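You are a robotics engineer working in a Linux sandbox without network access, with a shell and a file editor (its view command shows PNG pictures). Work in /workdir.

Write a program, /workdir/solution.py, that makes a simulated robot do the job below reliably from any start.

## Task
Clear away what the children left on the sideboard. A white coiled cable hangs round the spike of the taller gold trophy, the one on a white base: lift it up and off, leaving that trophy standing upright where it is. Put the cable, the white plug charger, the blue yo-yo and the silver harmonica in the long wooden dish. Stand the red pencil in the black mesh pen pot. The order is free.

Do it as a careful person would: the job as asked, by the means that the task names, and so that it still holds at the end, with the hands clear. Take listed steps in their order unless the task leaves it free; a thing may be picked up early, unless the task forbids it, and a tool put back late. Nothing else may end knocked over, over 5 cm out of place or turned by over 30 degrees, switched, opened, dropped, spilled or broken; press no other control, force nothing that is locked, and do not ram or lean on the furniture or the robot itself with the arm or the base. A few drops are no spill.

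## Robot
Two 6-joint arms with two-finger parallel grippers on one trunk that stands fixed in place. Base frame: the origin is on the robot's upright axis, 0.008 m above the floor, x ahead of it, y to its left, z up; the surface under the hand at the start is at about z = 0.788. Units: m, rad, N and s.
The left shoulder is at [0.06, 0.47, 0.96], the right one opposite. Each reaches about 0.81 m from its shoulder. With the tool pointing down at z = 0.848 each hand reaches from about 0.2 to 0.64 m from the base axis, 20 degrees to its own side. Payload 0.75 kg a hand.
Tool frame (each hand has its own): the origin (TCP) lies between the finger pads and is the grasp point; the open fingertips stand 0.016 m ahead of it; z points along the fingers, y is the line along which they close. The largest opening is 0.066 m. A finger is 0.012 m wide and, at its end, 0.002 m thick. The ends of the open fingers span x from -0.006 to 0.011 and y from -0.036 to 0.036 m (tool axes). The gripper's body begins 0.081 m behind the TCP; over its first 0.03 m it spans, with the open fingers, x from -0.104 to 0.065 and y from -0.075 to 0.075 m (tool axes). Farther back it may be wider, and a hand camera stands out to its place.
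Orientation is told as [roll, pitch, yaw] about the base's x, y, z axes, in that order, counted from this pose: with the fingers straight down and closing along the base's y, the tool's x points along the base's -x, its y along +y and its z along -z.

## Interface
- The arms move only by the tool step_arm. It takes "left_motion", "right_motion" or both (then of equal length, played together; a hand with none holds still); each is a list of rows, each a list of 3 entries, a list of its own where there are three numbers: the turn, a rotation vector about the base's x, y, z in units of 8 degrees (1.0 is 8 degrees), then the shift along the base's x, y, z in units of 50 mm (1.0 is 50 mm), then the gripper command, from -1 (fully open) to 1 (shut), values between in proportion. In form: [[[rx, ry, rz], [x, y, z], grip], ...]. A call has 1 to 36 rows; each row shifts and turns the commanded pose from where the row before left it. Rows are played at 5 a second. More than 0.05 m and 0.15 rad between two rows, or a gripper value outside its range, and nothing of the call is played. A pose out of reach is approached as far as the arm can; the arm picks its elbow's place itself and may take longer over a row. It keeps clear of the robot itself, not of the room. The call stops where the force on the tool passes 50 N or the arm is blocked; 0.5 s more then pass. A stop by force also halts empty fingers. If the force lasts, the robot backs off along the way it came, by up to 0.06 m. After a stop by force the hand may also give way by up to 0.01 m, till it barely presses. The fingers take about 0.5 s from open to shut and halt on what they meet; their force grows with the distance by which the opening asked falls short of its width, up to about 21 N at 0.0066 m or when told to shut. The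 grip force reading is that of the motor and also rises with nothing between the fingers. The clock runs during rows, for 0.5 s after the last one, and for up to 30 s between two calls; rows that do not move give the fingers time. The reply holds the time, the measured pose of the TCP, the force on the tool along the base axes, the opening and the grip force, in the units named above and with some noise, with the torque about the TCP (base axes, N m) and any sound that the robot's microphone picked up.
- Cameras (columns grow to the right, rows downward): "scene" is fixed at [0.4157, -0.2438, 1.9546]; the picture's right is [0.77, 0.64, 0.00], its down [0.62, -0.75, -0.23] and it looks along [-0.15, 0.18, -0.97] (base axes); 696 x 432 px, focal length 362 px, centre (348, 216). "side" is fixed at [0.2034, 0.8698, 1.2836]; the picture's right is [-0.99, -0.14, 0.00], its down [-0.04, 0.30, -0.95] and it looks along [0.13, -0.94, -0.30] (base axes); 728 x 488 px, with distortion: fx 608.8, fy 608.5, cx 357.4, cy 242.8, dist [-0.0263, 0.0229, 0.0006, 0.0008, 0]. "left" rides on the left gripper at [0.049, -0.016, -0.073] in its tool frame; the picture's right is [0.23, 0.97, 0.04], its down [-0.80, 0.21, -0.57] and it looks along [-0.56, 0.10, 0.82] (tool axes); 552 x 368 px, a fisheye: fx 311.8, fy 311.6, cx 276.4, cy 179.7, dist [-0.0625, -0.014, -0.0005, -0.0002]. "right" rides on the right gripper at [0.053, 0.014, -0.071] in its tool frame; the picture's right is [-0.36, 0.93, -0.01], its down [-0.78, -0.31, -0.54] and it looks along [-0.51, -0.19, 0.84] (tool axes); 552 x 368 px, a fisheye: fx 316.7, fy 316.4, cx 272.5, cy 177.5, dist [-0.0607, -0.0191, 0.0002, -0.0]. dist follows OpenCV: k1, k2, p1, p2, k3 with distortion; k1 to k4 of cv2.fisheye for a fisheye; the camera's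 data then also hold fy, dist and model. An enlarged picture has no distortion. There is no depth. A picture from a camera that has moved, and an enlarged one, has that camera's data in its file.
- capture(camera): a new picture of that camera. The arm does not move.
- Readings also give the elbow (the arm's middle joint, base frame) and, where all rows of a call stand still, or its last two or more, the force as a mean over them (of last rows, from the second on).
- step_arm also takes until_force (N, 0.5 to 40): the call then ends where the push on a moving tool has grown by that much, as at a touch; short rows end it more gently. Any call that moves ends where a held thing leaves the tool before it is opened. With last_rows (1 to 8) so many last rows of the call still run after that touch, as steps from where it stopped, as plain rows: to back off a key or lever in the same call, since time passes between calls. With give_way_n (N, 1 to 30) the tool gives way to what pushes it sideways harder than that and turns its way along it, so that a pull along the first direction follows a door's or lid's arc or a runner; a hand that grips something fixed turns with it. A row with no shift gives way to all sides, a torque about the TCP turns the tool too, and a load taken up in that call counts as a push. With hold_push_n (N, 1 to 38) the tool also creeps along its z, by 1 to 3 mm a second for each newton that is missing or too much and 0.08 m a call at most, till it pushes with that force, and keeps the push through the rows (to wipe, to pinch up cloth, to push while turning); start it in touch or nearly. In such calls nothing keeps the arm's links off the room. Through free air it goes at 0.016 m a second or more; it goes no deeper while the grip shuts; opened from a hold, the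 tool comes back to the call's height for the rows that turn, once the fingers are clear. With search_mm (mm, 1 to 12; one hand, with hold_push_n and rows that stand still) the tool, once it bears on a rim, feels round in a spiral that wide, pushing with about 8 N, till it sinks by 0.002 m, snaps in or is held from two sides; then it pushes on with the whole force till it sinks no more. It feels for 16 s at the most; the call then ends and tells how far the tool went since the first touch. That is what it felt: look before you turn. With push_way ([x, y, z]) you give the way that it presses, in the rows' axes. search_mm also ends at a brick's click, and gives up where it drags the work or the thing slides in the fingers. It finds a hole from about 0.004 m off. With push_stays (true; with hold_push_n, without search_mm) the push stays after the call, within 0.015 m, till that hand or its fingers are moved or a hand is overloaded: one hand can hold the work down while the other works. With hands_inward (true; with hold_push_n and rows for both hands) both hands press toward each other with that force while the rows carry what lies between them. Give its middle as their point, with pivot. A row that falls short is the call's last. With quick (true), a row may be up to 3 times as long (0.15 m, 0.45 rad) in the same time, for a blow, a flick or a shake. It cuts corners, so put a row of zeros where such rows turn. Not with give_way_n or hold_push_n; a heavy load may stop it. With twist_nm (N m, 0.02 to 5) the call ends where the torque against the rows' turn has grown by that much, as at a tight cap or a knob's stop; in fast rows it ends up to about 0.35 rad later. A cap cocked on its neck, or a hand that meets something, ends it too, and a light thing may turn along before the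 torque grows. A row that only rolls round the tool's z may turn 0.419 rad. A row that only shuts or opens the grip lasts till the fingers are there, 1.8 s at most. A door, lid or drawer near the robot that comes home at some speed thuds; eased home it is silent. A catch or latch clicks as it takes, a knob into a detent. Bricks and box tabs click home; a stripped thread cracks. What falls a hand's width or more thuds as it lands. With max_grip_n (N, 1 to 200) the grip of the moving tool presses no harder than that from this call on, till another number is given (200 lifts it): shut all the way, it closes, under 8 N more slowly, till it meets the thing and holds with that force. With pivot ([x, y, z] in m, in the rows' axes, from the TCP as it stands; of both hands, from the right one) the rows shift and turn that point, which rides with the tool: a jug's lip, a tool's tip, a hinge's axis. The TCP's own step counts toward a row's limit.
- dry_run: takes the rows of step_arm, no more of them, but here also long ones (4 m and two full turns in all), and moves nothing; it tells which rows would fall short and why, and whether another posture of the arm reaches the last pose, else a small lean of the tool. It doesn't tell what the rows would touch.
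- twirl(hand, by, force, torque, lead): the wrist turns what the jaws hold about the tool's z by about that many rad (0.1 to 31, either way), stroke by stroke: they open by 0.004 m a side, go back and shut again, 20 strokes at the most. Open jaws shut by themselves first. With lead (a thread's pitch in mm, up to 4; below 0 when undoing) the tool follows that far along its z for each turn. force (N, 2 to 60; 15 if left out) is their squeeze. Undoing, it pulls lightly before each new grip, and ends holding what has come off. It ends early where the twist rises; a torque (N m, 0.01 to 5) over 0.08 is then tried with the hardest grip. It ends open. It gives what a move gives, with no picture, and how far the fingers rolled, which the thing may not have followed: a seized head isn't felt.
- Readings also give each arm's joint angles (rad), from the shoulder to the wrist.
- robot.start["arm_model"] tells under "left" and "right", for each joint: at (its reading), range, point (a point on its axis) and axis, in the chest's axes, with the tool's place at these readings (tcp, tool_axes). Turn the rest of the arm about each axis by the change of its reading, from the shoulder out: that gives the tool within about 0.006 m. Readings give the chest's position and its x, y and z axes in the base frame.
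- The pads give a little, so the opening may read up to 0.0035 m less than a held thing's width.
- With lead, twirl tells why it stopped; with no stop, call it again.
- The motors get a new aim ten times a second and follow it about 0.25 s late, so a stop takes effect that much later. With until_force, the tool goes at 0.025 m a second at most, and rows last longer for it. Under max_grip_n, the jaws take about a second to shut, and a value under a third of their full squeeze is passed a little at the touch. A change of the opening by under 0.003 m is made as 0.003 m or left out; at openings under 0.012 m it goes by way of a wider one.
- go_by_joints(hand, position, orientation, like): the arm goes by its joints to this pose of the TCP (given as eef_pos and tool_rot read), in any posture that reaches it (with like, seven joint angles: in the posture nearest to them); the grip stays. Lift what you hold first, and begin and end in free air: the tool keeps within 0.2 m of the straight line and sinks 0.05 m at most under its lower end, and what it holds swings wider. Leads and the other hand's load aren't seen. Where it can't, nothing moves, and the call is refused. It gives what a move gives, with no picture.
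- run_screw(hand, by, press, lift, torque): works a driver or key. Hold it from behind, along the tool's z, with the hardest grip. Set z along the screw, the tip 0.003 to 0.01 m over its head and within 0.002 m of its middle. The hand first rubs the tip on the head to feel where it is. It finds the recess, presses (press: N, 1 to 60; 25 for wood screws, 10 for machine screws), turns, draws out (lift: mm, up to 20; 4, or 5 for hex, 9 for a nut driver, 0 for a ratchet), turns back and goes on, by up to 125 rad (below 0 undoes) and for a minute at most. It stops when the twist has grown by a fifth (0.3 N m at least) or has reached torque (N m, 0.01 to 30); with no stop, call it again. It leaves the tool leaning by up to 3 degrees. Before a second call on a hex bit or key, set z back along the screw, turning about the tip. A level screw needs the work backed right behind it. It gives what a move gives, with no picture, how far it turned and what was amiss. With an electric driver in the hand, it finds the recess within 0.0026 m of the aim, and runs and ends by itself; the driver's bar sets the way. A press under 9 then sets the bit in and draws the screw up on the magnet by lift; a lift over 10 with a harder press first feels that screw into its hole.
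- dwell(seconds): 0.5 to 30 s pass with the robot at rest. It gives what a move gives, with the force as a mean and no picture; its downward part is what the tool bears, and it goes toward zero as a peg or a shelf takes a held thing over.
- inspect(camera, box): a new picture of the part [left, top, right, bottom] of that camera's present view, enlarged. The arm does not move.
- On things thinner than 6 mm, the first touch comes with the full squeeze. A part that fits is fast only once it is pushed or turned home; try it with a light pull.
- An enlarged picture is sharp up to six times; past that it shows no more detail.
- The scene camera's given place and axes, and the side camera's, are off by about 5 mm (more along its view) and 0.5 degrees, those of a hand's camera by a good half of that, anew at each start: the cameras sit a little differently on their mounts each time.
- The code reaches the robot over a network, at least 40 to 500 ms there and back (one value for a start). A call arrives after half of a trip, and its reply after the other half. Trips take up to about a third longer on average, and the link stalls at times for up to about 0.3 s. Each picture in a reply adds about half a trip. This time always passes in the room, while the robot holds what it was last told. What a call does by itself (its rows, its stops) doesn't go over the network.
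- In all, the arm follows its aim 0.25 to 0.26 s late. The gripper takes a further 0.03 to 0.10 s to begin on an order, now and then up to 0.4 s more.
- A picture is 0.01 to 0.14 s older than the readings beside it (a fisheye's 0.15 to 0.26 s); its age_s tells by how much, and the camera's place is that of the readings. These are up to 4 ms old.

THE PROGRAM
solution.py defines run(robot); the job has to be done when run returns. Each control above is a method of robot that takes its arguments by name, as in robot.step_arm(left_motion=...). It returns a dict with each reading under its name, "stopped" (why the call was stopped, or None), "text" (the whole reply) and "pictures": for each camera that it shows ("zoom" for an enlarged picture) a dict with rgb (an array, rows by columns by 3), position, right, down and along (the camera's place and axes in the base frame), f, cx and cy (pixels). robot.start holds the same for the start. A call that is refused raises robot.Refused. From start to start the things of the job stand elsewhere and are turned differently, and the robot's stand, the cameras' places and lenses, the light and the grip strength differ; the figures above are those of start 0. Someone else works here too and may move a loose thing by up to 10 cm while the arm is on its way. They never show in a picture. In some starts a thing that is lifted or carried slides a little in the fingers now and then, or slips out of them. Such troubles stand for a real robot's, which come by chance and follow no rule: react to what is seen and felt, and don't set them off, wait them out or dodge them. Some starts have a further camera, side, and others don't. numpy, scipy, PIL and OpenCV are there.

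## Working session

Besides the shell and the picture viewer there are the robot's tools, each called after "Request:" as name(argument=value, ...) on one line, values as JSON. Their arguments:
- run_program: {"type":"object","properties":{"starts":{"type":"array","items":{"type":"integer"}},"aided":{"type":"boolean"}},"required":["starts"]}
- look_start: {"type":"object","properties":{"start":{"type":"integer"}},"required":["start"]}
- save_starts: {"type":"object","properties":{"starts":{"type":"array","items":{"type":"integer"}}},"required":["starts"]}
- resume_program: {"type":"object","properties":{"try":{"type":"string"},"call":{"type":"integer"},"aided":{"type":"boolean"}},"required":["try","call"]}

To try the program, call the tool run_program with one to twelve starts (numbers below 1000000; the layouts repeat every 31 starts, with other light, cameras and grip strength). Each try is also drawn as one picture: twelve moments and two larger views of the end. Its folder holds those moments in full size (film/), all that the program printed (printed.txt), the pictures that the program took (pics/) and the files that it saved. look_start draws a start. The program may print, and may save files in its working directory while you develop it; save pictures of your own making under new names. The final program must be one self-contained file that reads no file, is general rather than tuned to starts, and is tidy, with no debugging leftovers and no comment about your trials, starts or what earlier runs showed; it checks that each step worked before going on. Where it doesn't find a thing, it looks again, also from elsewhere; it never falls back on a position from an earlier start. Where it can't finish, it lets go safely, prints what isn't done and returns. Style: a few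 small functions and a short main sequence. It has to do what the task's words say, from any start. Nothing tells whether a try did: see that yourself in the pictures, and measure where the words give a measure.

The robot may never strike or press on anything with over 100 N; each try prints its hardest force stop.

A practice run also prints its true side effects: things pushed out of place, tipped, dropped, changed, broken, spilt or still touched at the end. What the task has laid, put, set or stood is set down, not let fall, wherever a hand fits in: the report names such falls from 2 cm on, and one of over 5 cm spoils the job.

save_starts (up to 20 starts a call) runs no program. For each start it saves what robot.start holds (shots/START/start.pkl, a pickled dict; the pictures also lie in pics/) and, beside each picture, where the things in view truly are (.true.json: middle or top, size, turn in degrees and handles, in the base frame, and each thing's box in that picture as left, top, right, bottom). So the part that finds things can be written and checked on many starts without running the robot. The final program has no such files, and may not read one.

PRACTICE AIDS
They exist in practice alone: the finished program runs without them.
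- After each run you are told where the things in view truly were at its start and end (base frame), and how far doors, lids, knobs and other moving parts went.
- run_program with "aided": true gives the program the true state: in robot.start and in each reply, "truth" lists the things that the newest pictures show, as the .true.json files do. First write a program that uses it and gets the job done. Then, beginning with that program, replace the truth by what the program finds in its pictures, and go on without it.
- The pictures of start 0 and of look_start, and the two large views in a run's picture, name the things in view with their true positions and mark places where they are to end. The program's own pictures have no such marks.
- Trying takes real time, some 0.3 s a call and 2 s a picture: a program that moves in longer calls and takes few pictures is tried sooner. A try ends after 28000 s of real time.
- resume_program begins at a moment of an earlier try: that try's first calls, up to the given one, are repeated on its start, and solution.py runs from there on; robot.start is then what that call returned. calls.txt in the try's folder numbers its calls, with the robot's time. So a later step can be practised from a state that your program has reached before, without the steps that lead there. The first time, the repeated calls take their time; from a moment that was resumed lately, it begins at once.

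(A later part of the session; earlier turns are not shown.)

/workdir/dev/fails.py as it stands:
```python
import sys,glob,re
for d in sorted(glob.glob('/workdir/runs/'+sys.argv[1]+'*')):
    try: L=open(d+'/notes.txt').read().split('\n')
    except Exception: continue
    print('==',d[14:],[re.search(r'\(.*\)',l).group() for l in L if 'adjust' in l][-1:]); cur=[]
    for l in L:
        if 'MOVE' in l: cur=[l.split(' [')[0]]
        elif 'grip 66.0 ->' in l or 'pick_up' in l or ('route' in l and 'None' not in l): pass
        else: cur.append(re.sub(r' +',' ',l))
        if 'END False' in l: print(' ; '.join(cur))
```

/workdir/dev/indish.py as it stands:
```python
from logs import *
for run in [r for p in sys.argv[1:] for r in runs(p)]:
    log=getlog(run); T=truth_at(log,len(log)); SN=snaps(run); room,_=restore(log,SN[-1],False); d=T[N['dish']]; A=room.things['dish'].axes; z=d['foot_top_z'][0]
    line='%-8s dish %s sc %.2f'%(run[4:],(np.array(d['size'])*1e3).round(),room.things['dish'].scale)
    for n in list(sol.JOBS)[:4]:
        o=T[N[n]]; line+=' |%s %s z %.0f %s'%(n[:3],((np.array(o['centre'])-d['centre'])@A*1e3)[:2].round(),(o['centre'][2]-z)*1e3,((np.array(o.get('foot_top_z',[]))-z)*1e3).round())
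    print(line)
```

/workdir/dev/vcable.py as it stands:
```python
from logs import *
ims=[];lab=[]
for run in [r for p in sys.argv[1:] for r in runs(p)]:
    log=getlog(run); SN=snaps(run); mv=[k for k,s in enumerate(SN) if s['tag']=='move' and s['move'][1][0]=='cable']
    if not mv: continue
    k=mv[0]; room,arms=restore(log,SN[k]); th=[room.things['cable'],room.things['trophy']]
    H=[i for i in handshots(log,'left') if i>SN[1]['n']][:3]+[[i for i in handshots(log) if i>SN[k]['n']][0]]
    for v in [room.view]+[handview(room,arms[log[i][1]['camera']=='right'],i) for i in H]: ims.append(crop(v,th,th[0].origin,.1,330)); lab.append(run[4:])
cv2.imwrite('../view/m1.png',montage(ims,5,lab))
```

Request:
run_program(starts=[4,5,7,10,11,12,13,14], aided=true)

```text
start 4: the program ran to its end; ended at 723 s after 342 calls; force stops 0; side effects: plug charger was let fall 4 cm into its place; picture: runs/009_start4/film.png
truly, at the start (base frame, m): coiled cable middle [0.561, 0.337, 1.025]; carved wooden dish middle [0.558, -0.243, 0.822], turned -63.0 degrees; plug charger middle [0.521, 0.012, 0.809], turned 18.0 degrees; yo-yo middle [0.368, 0.13, 0.817], turned 135.0 degrees; harmonica middle [0.302, -0.163, 0.808], turned -8.0 degrees; coloured pencil middle [0.436, -0.039, 0.801], turned -96.0 degrees; pen pot middle [0.299, -0.261, 0.847], turned -177.0 degrees; trophy middle [0.551, 0.338, 0.968], turned -4.0 degrees; disc player eject button middle [0.454, 0.643, 0.828], slid to -0.0 (shut 0.0, open 0.003); disc player play button middle [0.445, 0.556, 0.828], slid to -0.0 (shut 0.0, open 0.003); disc player power button middle [0.442, 0.522, 0.828], slid to -0.0 (shut 0.0, open 0.003); disc tray middle [0.538, 0.733, 0.822], slid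 to 0.0 (shut 0.0, open 0.148); disc player middle [0.568, 0.659, 0.826], turned -96.0 degrees
truly, at the end (base frame, m): coiled cable middle [0.568, -0.268, 0.829]; carved wooden dish middle [0.558, -0.243, 0.822], turned -63.0 degrees; plug charger middle [0.508, 0.045, 0.809], turned 24.0 degrees; yo-yo middle [0.521, -0.177, 0.826], turned 80.0 degrees; harmonica middle [0.58, -0.296, 0.817], turned -37.0 degrees; coloured pencil middle [0.289, -0.257, 0.866], turned -154.0 degrees; pen pot middle [0.299, -0.261, 0.847], turned -177.0 degrees; trophy middle [0.552, 0.338, 0.968], turned -3.0 degrees
truly, parts that move: disc player eject button slides from 0 (shut) to 3 (open) mm: -0 at the start, -0 to -0 on the way, -0 at the end; disc player play button slides from 0 (shut) to 3 (open) mm: -0 at the start, -0 to -0 on the way, -0 at the end; disc player power button slides from 0 (shut) to 3 (open) mm: -0 at the start, -0 to -0 on the way, -0 at the end; disc tray slides from 0 (shut) to 148 (open) mm: 0 at the start, 0 to 0 on the way, 0 at the end; louvred window shutter slides from 0 (shut) to 560 (open) mm: 0 at the start, 0 to 0 on the way, 0 at the end; sliding window catch slides from 0 (shut) to 20 (open) mm: 20 at the start, 20 to 20 on the way, 20 at the end; sideboard second sliding door slides from 0 (shut) to 580 (open) mm: 0 at the start, 0 to 0 on the way, 0 at the end
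Not done: the charger is not in the dish.
l:cab>tab FAIL l:cab>tab r:yo->dis r:cha>dis FAIL r:cha>dis FAIL r:har>dis r:cab>dis r:pen>pen r:cha>dis FAIL r:cha>dis FAIL r:cha>dis FAIL r:cha>dis FAIL

start 5: the program ran to its end; ended at 458 s after 271 calls; force stops 0; side effects: none; picture: runs/009_start5/film.png
truly, at the start (base frame, m): coiled cable middle [0.454, 0.389, 1.01], turned -2.0 degrees; carved wooden dish middle [0.64, -0.181, 0.815], turned -104.0 degrees; plug charger middle [0.378, 0.136, 0.803], turned 20.0 degrees; yo-yo middle [0.359, 0.065, 0.81], turned -95.0 degrees; harmonica middle [0.41, -0.04, 0.802], turned 51.0 degrees; coloured pencil middle [0.496, 0.079, 0.794], turned -91.0 degrees; pen pot middle [0.418, -0.183, 0.84], turned -8.0 degrees; trophy middle [0.438, 0.39, 0.954], turned -3.0 degrees; television middle [0.471, -0.773, 1.043], turned -91.0 degrees; disc player power button middle [0.45, 0.637, 0.821], slid to -0.0 (shut 0.0, open 0.003); disc player play button middle [0.451, 0.672, 0.821], slid to -0.0 (shut 0.0, open 0.003)
truly, at the end (base frame, m): coiled cable middle [0.619, -0.219, 0.83], turned -102.0 degrees; carved wooden dish middle [0.64, -0.181, 0.815], turned -104.0 degrees; plug charger middle [0.64, -0.167, 0.812], turned 11.0 degrees; yo-yo middle [0.651, -0.106, 0.819], turned -44.0 degrees; harmonica middle [0.632, -0.236, 0.811], turned -130.0 degrees; coloured pencil middle [0.421, -0.193, 0.859], turned 7.0 degrees; pen pot middle [0.418, -0.183, 0.84], turned -8.0 degrees; trophy middle [0.439, 0.39, 0.954], turned -3.0 degrees
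truly, parts that move: disc player power button slides from 0 (shut) to 3 (open) mm: -0 at the start, -0 to -0 on the way, -0 at the end; disc player play button slides from 0 (shut) to 3 (open) mm: -0 at the start, -0 to -0 on the way, -0 at the end; disc player eject button slides from 0 (shut) to 3 (open) mm: -0 at the start, -0 to -0 on the way, -0 at the end; sideboard second sliding door slides from 0 (shut) to 580 (open) mm: 0 at the start, 0 to 0 on the way, 0 at the end
l:cab>tab r:yo->dis FAIL r:yo->dis r:cha>dis r:har>dis r:cab>dis l:pen>pen

start 7: the program ran to its end; ended at 525 s after 284 calls; force stops 0; side effects: trophy tall was pushed out of place; picture: runs/009_start7/film.png
truly, at the start (base frame, m): coiled cable middle [0.551, 0.321, 1.02]; carved wooden dish middle [0.498, -0.182, 0.814], turned 97.0 degrees; plug charger middle [0.508, 0.185, 0.802], turned -69.0 degrees; yo-yo middle [0.373, 0.236, 0.809], turned 150.0 degrees; harmonica middle [0.342, -0.127, 0.801], turned 31.0 degrees; coloured pencil middle [0.444, 0.038, 0.794], turned -90.0 degrees; pen pot middle [0.345, -0.225, 0.839], turned -62.0 degrees; trophy middle [0.561, 0.317, 0.962], turned 157.0 degrees; disc player play button middle [0.388, 0.631, 0.82], slid to -0.0 (shut 0.0, open 0.003); disc player eject button middle [0.387, 0.718, 0.82], slid to -0.0 (shut 0.0, open 0.003); disc player power button middle [0.388, 0.596, 0.82], slid to -0.0 (shut 0.0, open 0.003); disc player middle [0.499, 0.747, 0.818], turned -90.0 degrees; disc tray middle [0.461, 0.816, 0.815], slid to 0.0 (shut 0.0, open 0.148)
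truly, at the end (base frame, m): coiled cable middle [0.516, -0.243, 0.821]; carved wooden dish middle [0.498, -0.182, 0.814], turned 97.0 degrees; plug charger middle [0.49, -0.173, 0.811], turned 138.0 degrees; yo-yo middle [0.485, -0.103, 0.819], turned -175.0 degrees; harmonica middle [0.494, -0.237, 0.81], turned -54.0 degrees; coloured pencil middle [0.354, -0.245, 0.865], turned 28.0 degrees; pen pot middle [0.345, -0.225, 0.839], turned -62.0 degrees; trophy middle [0.553, 0.346, 0.962], turned -163.0 degrees
truly, parts that move: disc player play button slides from 0 (shut) to 3 (open) mm: -0 at the start, -0 to -0 on the way, -0 at the end; disc player eject button slides from 0 (shut) to 3 (open) mm: -0 at the start, -0 to -0 on the way, -0 at the end; disc player power button slides from 0 (shut) to 3 (open) mm: -0 at the start, -0 to -0 on the way, -0 at the end; disc tray slides from 0 (shut) to 148 (open) mm: 0 at the start, 0 to 0 on the way, 0 at the end; sliding window catch slides from 0 (shut) to 20 (open) mm: 20 at the start, 20 to 20 on the way, 20 at the end
l:cab>tab l:yo->dis l:cha>tab r:cha>dis r:har>dis FAIL r:har>dis r:cab>dis r:pen>pen

start 10: the program ran to its end; ended at 454 s after 270 calls; force stops 0; side effects: none; picture: runs/009_start10/film.png
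truly, at the start (base frame, m): coiled cable middle [0.538, 0.204, 1.029], turned -143.0 degrees; carved wooden dish middle [0.578, -0.087, 0.824], turned -101.0 degrees; plug charger middle [0.325, 0.106, 0.813], turned -158.0 degrees; yo-yo middle [0.381, 0.268, 0.817], turned -116.0 degrees; harmonica middle [0.317, -0.085, 0.81], turned -116.0 degrees; coloured pencil middle [0.442, 0.0, 0.803], turned -87.0 degrees; pen pot middle [0.463, -0.34, 0.849], turned -95.0 degrees; trophy middle [0.55, 0.213, 0.971], turned -143.0 degrees; disc player power button middle [0.356, 0.554, 0.83], slid to -0.0 (shut 0.0, open 0.003); disc player play button middle [0.354, 0.589, 0.83], slid to -0.0 (shut 0.0, open 0.003); disc player eject button middle [0.349, 0.675, 0.83], slid to -0.0 (shut 0.0, open 0.003); disc player middle [0.459, 0.71, 0.828], turned -87.0 degrees; television middle [0.479, -0.852, 1.052], turned -87.0 degrees
truly, at the end (base frame, m): coiled cable middle [0.564, -0.146, 0.836], turned 118.0 degrees; carved wooden dish middle [0.576, -0.088, 0.824], turned -100.0 degrees; plug charger middle [0.569, -0.069, 0.822], turned 138.0 degrees; yo-yo middle [0.587, -0.013, 0.826], turned -164.0 degrees; harmonica middle [0.565, -0.133, 0.819], turned -61.0 degrees; coloured pencil middle [0.463, -0.338, 0.879], turned 48.0 degrees; pen pot middle [0.463, -0.34, 0.849], turned -95.0 degrees; trophy middle [0.551, 0.212, 0.971], turned -143.0 degrees
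truly, parts that move: disc player power button slides from 0 (shut) to 3 (open) mm: -0 at the start, -0 to -0 on the way, -0 at the end; disc player play button slides from 0 (shut) to 3 (open) mm: -0 at the start, -0 to -0 on the way, -0 at the end; disc player eject button slides from 0 (shut) to 3 (open) mm: -0 at the start, -0 to -0 on the way, -0 at the end; sliding window catch slides from 0 (shut) to 20 (open) mm: 20 at the start, 20 to 20 on the way, 20 at the end; sideboard second sliding door slides from 0 (shut) to 580 (open) mm: 0 at the start, 0 to 0 on the way, 0 at the end
l:cab>tab l:yo->dis FAIL l:yo->dis r:cha>dis r:har>dis r:cab>dis r:pen>pen

start 11: the program ran to its end; ended at 552 s after 273 calls; force stops 0; side effects: none; picture: runs/009_start11/film.png
truly, at the start (base frame, m): coiled cable middle [0.526, 0.314, 0.996], turned 77.0 degrees; carved wooden dish middle [0.625, -0.106, 0.82], turned -105.0 degrees; plug charger middle [0.448, 0.22, 0.805], turned 116.0 degrees; yo-yo middle [0.339, 0.172, 0.811], turned -12.0 degrees; harmonica middle [0.471, -0.055, 0.805], turned -9.0 degrees; coloured pencil middle [0.474, 0.098, 0.798], turned -93.0 degrees; pen pot middle [0.328, -0.211, 0.843], turned 13.0 degrees; trophy middle [0.518, 0.277, 0.954], turned 79.0 degrees; television middle [0.419, -0.752, 1.047], turned -93.0 degrees; disc player power button middle [0.448, 0.658, 0.824], slid to -0.0 (shut 0.0, open 0.003); disc player play button middle [0.449, 0.693, 0.824], slid to -0.0 (shut 0.0, open 0.003)
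truly, at the end (base frame, m): coiled cable middle [0.615, -0.175, 0.848], turned 77.0 degrees; carved wooden dish middle [0.628, -0.105, 0.82], turned -104.0 degrees; plug charger middle [0.626, -0.104, 0.815], turned 179.0 degrees; yo-yo middle [0.632, -0.035, 0.821], turned -91.0 degrees; harmonica middle [0.616, -0.158, 0.828], turned -16.0 degrees; coloured pencil middle [0.338, -0.233, 0.871], turned -13.0 degrees; pen pot middle [0.328, -0.212, 0.843], turned 13.0 degrees; trophy middle [0.518, 0.276, 0.954], turned 80.0 degrees
truly, parts that move: disc player power button slides from 0 (shut) to 3 (open) mm: -0 at the start, -0 to -0 on the way, -0 at the end; disc player play button slides from 0 (shut) to 3 (open) mm: -0 at the start, -0 to -0 on the way, -0 at the end; sliding window catch slides from 0 (shut) to 20 (open) mm: 20 at the start, 20 to 20 on the way, 20 at the end; sideboard second sliding door slides from 0 (shut) to 580 (open) mm: 0 at the start, 0 to 0 on the way, 0 at the end
l:cab>tab r:yo->dis l:cha>tab r:cha>dis r:har>dis r:cab>dis l:pen>pen

start 12: the program ran to its end; ended at 897 s after 421 calls; force stops 0; side effects: none; picture: runs/009_start12/film.png
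truly, at the start (base frame, m): coiled cable middle [0.435, 0.187, 1.015]; carved wooden dish middle [0.497, -0.168, 0.82], turned -107.0 degrees; plug charger middle [0.36, -0.004, 0.809], turned 159.0 degrees; yo-yo middle [0.262, 0.182, 0.815], turned -1.0 degrees; harmonica middle [0.306, -0.153, 0.806], turned 57.0 degrees; coloured pencil middle [0.404, -0.056, 0.8], turned -90.0 degrees; pen pot middle [0.283, -0.356, 0.845], turned -160.0 degrees; trophy middle [0.444, 0.186, 0.96], turned 157.0 degrees; framed certificate middle [0.631, 0.106, 0.921], turned -90.0 degrees
truly, at the end (base frame, m): coiled cable middle [0.473, -0.221, 0.833]; carved wooden dish middle [0.497, -0.168, 0.82], turned -107.0 degrees; plug charger middle [0.486, -0.151, 0.818], turned 110.0 degrees; yo-yo middle [0.519, -0.097, 0.824], turned -38.0 degrees; harmonica middle [0.485, -0.219, 0.815], turned 31.0 degrees; coloured pencil middle [0.477, -0.065, 0.8], turned -41.0 degrees; pen pot middle [0.283, -0.356, 0.845], turned -160.0 degrees; trophy middle [0.451, 0.184, 0.96], turned 156.0 degrees; disc player power button middle [0.353, 0.502, 0.826], slid to -0.0 (shut 0.0, open 0.003)
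truly, parts that move: disc player power button slides from 0 (shut) to 3 (open) mm: -0 at the start, -0 to -0 on the way, -0 at the end; disc player play button slides from 0 (shut) to 3 (open) mm: -0 at the start, -0 to -0 on the way, -0 at the end; disc player eject button slides from 0 (shut) to 3 (open) mm: -0 at the start, -0 to -0 on the way, -0 at the end; sideboard second sliding door slides from 0 (shut) to 580 (open) mm: 0 at the start, 0 to 0 on the way, 0 at the end
Not done: the pencil is not in the pen pot.
l:cab>tab r:yo->dis FAIL r:yo->dis r:cha>dis r:har>dis r:cab>dis NOPLAN:pen NOPLAN:pen NOPLAN:pen NOPLAN:pen r:pen>pen FAIL NOPLAN:pen

start 13: the program ran to its end; ended at 260 s after 107 calls; force stops 0; side effects: none; picture: runs/009_start13/film.png
truly, at the start (base frame, m): coiled cable middle [0.428, 0.18, 1.014]; carved wooden dish middle [0.607, -0.288, 0.821], turned -112.0 degrees; plug charger middle [0.578, -0.009, 0.81], turned -168.0 degrees; yo-yo middle [0.334, 0.187, 0.815], turned -16.0 degrees; harmonica middle [0.348, -0.123, 0.807], turned 30.0 degrees; coloured pencil middle [0.452, -0.064, 0.8], turned -94.0 degrees; pen pot middle [0.337, -0.374, 0.846], turned 114.0 degrees; trophy middle [0.425, 0.189, 0.96], turned -78.0 degrees; disc player eject button middle [0.452, 0.618, 0.827], slid to -0.0 (shut 0.0, open 0.003); disc player play button middle [0.445, 0.531, 0.827], slid to -0.0 (shut 0.0, open 0.003); disc player power button middle [0.442, 0.496, 0.827], slid to -0.0 (shut 0.0, open 0.003); disc tray middle [0.533, 0.71, 0.821], slid to 0.0 (shut 0.0, open 0.148); disc player middle [0.565, 0.637, 0.825], turned -94.0 degrees
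truly, at the end (base frame, m): coiled cable middle [0.428, -0.17, 0.803]; carved wooden dish middle [0.607, -0.288, 0.821], turned -112.0 degrees; plug charger middle [0.578, -0.009, 0.81], turned -168.0 degrees; yo-yo middle [0.334, 0.187, 0.815], turned -16.0 degrees; harmonica middle [0.348, -0.123, 0.807], turned 30.0 degrees; coloured pencil middle [0.452, -0.064, 0.8], turned -94.0 degrees; pen pot middle [0.337, -0.374, 0.846], turned 114.0 degrees; trophy middle [0.425, 0.19, 0.96], turned -79.0 degrees; disc player power button middle [0.442, 0.496, 0.827], slid to -0.0 (shut 0.0, open 0.003); framed certificate middle [0.69, 0.08, 0.927], turned -94.0 degrees; trophy middle [0.697, 0.216, 0.894], turned -94.0 degrees; disc player play button middle [0.445, 0.531, 0.827], slid to -0.0 (shut 0.0, open 0.003)
truly, parts that move: disc player eject button slides from 0 (shut) to 3 (open) mm: -0 at the start, -0 to -0 on the way, -0 at the end; disc player play button slides from 0 (shut) to 3 (open) mm: -0 at the start, -0 to -0 on the way, -0 at the end; disc player power button slides from 0 (shut) to 3 (open) mm: -0 at the start, -0 to -0 on the way, -0 at the end; disc tray slides from 0 (shut) to 148 (open) mm: 0 at the start, 0 to 0 on the way, 0 at the end; sliding window catch slides from 0 (shut) to 20 (open) mm: 20 at the start, 20 to 20 on the way, 20 at the end; sideboard second sliding door slides from 0 (shut) to 580 (open) mm: 0 at the start, 0 to 0 on the way, 0 at the end
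side + "_motion": rows[first:first + 36]})
                 ~~~~~~~~~~~~~~~~~~~^^^^^^^^^^^^^^^^^^^^^^^^^^^^^^^^^^^^^^^^^^^^^^^^^^^
  File "solution.py", line 1288, in call
    r=getattr(s._r,name)(**kw); s.log.append((name,kw,s._pack(r))); _see(r)
           ~~~~~~~~~~~~^^
Refused: row 2 steps farther than a row can; nothing moved

l:cab>tab

start 14: the program ran to its end; ended at 472 s after 267 calls; force stops 0; side effects: none; picture: runs/009_start14/film.png
truly, at the start (base frame, m): coiled cable middle [0.596, 0.381, 1.003], turned 149.0 degrees; carved wooden dish middle [0.661, -0.223, 0.829], turned 96.0 degrees; plug charger middle [0.533, 0.058, 0.816], turned 80.0 degrees; yo-yo middle [0.425, 0.217, 0.82], turned 0.0 degrees; harmonica middle [0.531, -0.234, 0.814], turned 98.0 degrees; coloured pencil middle [0.514, -0.037, 0.807], turned -95.0 degrees; pen pot middle [0.441, -0.4, 0.853], turned 18.0 degrees; trophy middle [0.631, 0.36, 0.962], turned 152.0 degrees; disc player power button middle [0.506, 0.524, 0.834], slid to -0.0 (shut 0.0, open 0.003); disc player play button middle [0.509, 0.559, 0.834], slid to -0.0 (shut 0.0, open 0.003); disc player eject button middle [0.516, 0.645, 0.834], slid to -0.0 (shut 0.0, open 0.003)
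truly, at the end (base frame, m): coiled cable middle [0.664, -0.281, 0.842], turned 79.0 degrees; carved wooden dish middle [0.661, -0.223, 0.829], turned 96.0 degrees; plug charger middle [0.667, -0.207, 0.825], turned 42.0 degrees; yo-yo middle [0.65, -0.146, 0.83], turned -35.0 degrees; harmonica middle [0.662, -0.281, 0.824], turned 144.0 degrees; coloured pencil middle [0.449, -0.407, 0.871], turned -13.0 degrees; pen pot middle [0.441, -0.4, 0.853], turned 18.0 degrees; trophy middle [0.629, 0.36, 0.962], turned 154.0 degrees
truly, parts that move: disc player power button slides from 0 (shut) to 3 (open) mm: -0 at the start, -0 to -0 on the way, -0 at the end; disc player play button slides from 0 (shut) to 3 (open) mm: -0 at the start, -0 to -0 on the way, -0 at the end; disc player eject button slides from 0 (shut) to 3 (open) mm: -0 at the start, -0 to -0 on the way, -0 at the end; disc tray slides from 0 (shut) to 148 (open) mm: 0 at the start, 0 to 0 on the way, 0 at the end; sliding window catch slides from 0 (shut) to 20 (open) mm: 20 at the start, 20 to 20 on the way, 20 at the end
l:cab>tab l:yo->tab r:yo->dis r:cha>dis r:har>dis r:cab>dis r:pen>pen
```

```bash
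cd /workdir/dev; python3 fails.py 009 | cut -c1-900; python3 indish.py 009; grep -H LIFTED ../runs/009*/notes.txt; python3 vcable.py 009
```

```text
== 009_start10 ['(67, np.float64(0.67))']
[106 227.0] MOVE left yo-yo dish 3.9 ; [110 237.7] MISSED yo-yo ; [110 237.7] END False hover fix [0. 0. 0.] 0.94
== 009_start11 ['(68, np.float64(0.65))']
== 009_start12 ['(70, np.float64(0.86))']
[107 251.8] MOVE right yo-yo dish 2.4 ; [116 277.5] slide False [ -7.9 -29.4 -3.7] [3.2 4.8 2.3] w 65.9 ; [118 281.1] slide False [-19.3 -30.8 -56.9] [ 6.5 14.4 7.6] w 65.9 ; [118 281.1] END False hover fix [-0. 0.6 0. ] 0.93
[382 809.5] MOVE right pencil pen pot 20.7 ; [386 821.0] MISSED pencil ; [386 821.0] END False hover fix [0. 0. 0.] 0.57
== 009_start13 ['(61, np.float64(0.71))']
== 009_start14 ['(62, np.float64(0.62))']
== 009_start4 ['(68, np.float64(0.52))']
[64 166.1] MOVE left cable table 5.6 ; [70 187.2] still_there trophy True ; [71 190.1] grip 24.5 -> 24.5 ; [75 195.0] slide True [0.9 0.3 4.2] [2.5 2.8 9.3] w 24.8 ; [76 196.4] grip 0.0 -> 4.4 ; [77 197.6] slide True [-0.5 0.5 -1.3] [-17. 1.5 -5.9] w 4.4 ; [78 199.9] STOP stopped in row 5 (left hand): the held thing left the tool; the commanded pose is now the measured one [] ; [78 199.9] slide False [ 3.7 1.6 -77.5] [-3.9 0.1 -2.1] w 0.0 ; [78 199.9] END False hover fix [0. 0. 0.] 0.81
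[156 360.3] MOVE right charger dish 1.8 ; [161 379.0] grip 49.3 -> 49.6 ; [165 383.9] slide True [-0.9 -1.1 -4.8] [-22.1 -25.5 1.1] w 49.6 ; [166 385.3] grip 0.0 -> 34.7 ; [167 387.0] slide True [-2.2 -2.5 -6.2] [22.5 25.5 -5.8] w 34.7 ; [168 389.2] STOP stopped in row 5 (right hand): the held thing left the tool; the commanded pose is now the measured one [] ; [168 389.2] slide False [-2.4 -1.6 -2.8] [-1.2 -0.9 1.3] w 0.0 ; [168 389.2] END False hover fix [ 1.4 -0.4 0. ] 0.95
[174 394.8] MOVE right charger dish 1.4 ; [179 413.9] grip 49.8 -> 50.0 ; [183 419.5] slide True [ 0.7 -0.6 0.9] [-18.5 -21.2 2.7] w 50.0 ; [184 421.0] grip 0.0 -> 0.0 ; [185 422.6] grip 49.8 -> 50.0 ; [186 424.8] slide True [-2.1 1.2 -1.6] [23.5 27.7 -1.9] w 50.0 ; [186 424.8] END False hover fix [1.3 0.5 0. ] 0.95
[281 590.1] MOVE right charger dish 5.5 ; [286 610.8] grip 52.1 -> 52.0 ; [290 615.7] slide True [-0.7 -0.1 -0.1] [-21.3 -25.5 1.7] w 52.0 ; [291 617.9] grip 0.0 -> 36.0 ; [292 619.4] slide True [-0.2 -0.7 -2.8] [15.3 21.8 -5.8] w 36.0 ; [293 621.5] STOP stopped in row 5 (right hand): the held thing left the tool; the commanded pose is now the measured one [] ; [293 621.5] slide False [1.4 0.1 3.7] [-1.7 -2.3 1. ] w 0.0 ; [293 621.5] END False hover fix [ 0.6 -0.2 0. ] 0.83
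[299 626.9] MOVE right charger dish 4.8 ; [304 648.0] grip 48.4 -> 49.0 ; [306 650.5] slide False [-4.7 -0.8 51.3] [5.1 8.9 5.2] w 49.0 ; [307 651.8] grip 48.4 -> 49.0 ; [308 653.2] slide False [ 5. 6.4 23.8] [23. 31.2 2.2] w 49.0 ; [308 653.2] END False hover fix [1.6 0.3 0. ] 0.95
[314 658.8] MOVE right charger dish 4.8 ; [319 679.3] grip 49.1 -> 49.0 ; [320 680.8] slide False [-6. -0.6 84.9] [-18. -22.4 -1.2] w 49.0 ; [321 681.9] grip 49.1 -> 49.0 ; [322 683.8] slide False [ 5.1 5.3 29.2] [24.3 31. 1.3] w 49.0 ; [322 683.8] END False hover fix [1.6 0.3 0. ] 0.93
[328 689.5] MOVE right charger dish 4.9 ; [333 710.3] grip 49.0 -> 49.0 ; [334 711.7] slide False [-4.6 1.2 97.8] [1.9 4.2 6.4] w 49.0 ; [335 713.0] grip 49.0 -> 49.0 ; [336 715.1] slide False [ 5.5 3.4 30.1] [ 9.1 10.5 -5.3] w 49.0 ; [336 715.1] END False hover fix [1.2 0.3 0. ] 0.95
== 009_start5 ['(64, np.float64(0.57))']
[103 200.7] MOVE right yo-yo dish 3.1 ; [107 212.4] MISSED yo-yo ; [107 212.4] END False hover fix [0. 0. 0.] 0.91
== 009_start7 ['(63, np.float64(0.65))']
[186 377.8] MOVE right harmonica dish 3.3 ; [190 388.3] MISSED harmonica ; [190 388.3] END False hover fix [0. 0. 0.] 0.87
start4   dish [303. 137.  48.] sc 1.01 |yo- [76.  2.] z 28 [ 9. 47.] |cha [279. -88.] z 11 [ 0. 22.] |har [-57.   5.] z 19 [ 9. 30.] |cab [-27.   3.] z 31 []
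start5   dish [302. 137.  48.] sc 1.01 |yo- [75.  7.] z 28 [ 9. 47.] |cha [14.  3.] z 21 [ 9. 33.] |har [-55.  -5.] z 20 [ 9. 31.] |cab [-42.  11.] z 39 [30. 47.]
start7   dish [305. 138.  49.] sc 1.02 |yo- [80.  2.] z 29 [ 9. 48.] |cha [10.  7.] z 21 [ 9. 32.] |har [-54.  11.] z 20 [ 9. 30.] |cab [-63. -10.] z 32 []
start10  dish [297. 135.  47.] sc 0.99 |yo- [76.  3.] z 26 [ 9. 43.] |cha [17. 10.] z 22 [ 9. 34.] |har [-46.   3.] z 19 [ 9. 29.] |cab [-59.   1.] z 36 [29. 43.]
start11  dish [319. 145.  51.] sc 1.07 |yo- [69. 13.] z 27 [10. 44.] |cha [0. 2.] z 21 [10. 32.] |har [-54.  -1.] z 34 [16. 52.] |cab [-71.  -4.] z 54 [31. 77.]
start12  dish [302. 137.  48.] sc 1.01 |yo- [74. -1.] z 28 [ 9. 47.] |cha [13. 15.] z 22 [ 9. 34.] |har [-52.  -3.] z 19 [ 9. 30.] |cab [-58.   8.] z 37 []
start13  dish [305. 138.  49.] sc 1.02 |yo- [339. 431.] z 18 [ 0. 36.] |cha [248. 131.] z 13 [ 0. 26.] |har [ 56. 302.] z 10 [ 0. 20.] |cab [ 43. 210.] z 6 []
start14  dish [323. 147.  51.] sc 1.08 |yo- [78.  3.] z 26 [ 9. 43.] |cha [15. -8.] z 21 [ 9. 33.] |har [-58.   5.] z 20 [ 9. 30.] |cab [-58.   3.] z 38 [26. 51.]
../runs/009_start10/notes.txt:[89 189.9] LIFTED centre over tip [-18.  -4.  29.]
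../runs/009_start11/notes.txt:[85 214.7] LIFTED centre over tip [-4. 21. 48.]
../runs/009_start12/notes.txt:[90 227.1] LIFTED centre over tip [-11.  12.  32.]
../runs/009_start13/notes.txt:[85 215.6] LIFTED centre over tip [ 1. -6. 38.]
../runs/009_start14/notes.txt:[82 181.8] LIFTED centre over tip [-16.  14.  31.]
../runs/009_start4/notes.txt:[113 286.1] LIFTED centre over tip [10.  7. 26.]
../runs/009_start5/notes.txt:[87 180.9] LIFTED centre over tip [ 12. -10.  45.]
../runs/009_start7/notes.txt:[84 202.7] LIFTED centre over tip [-11.   7.  -6.]
```

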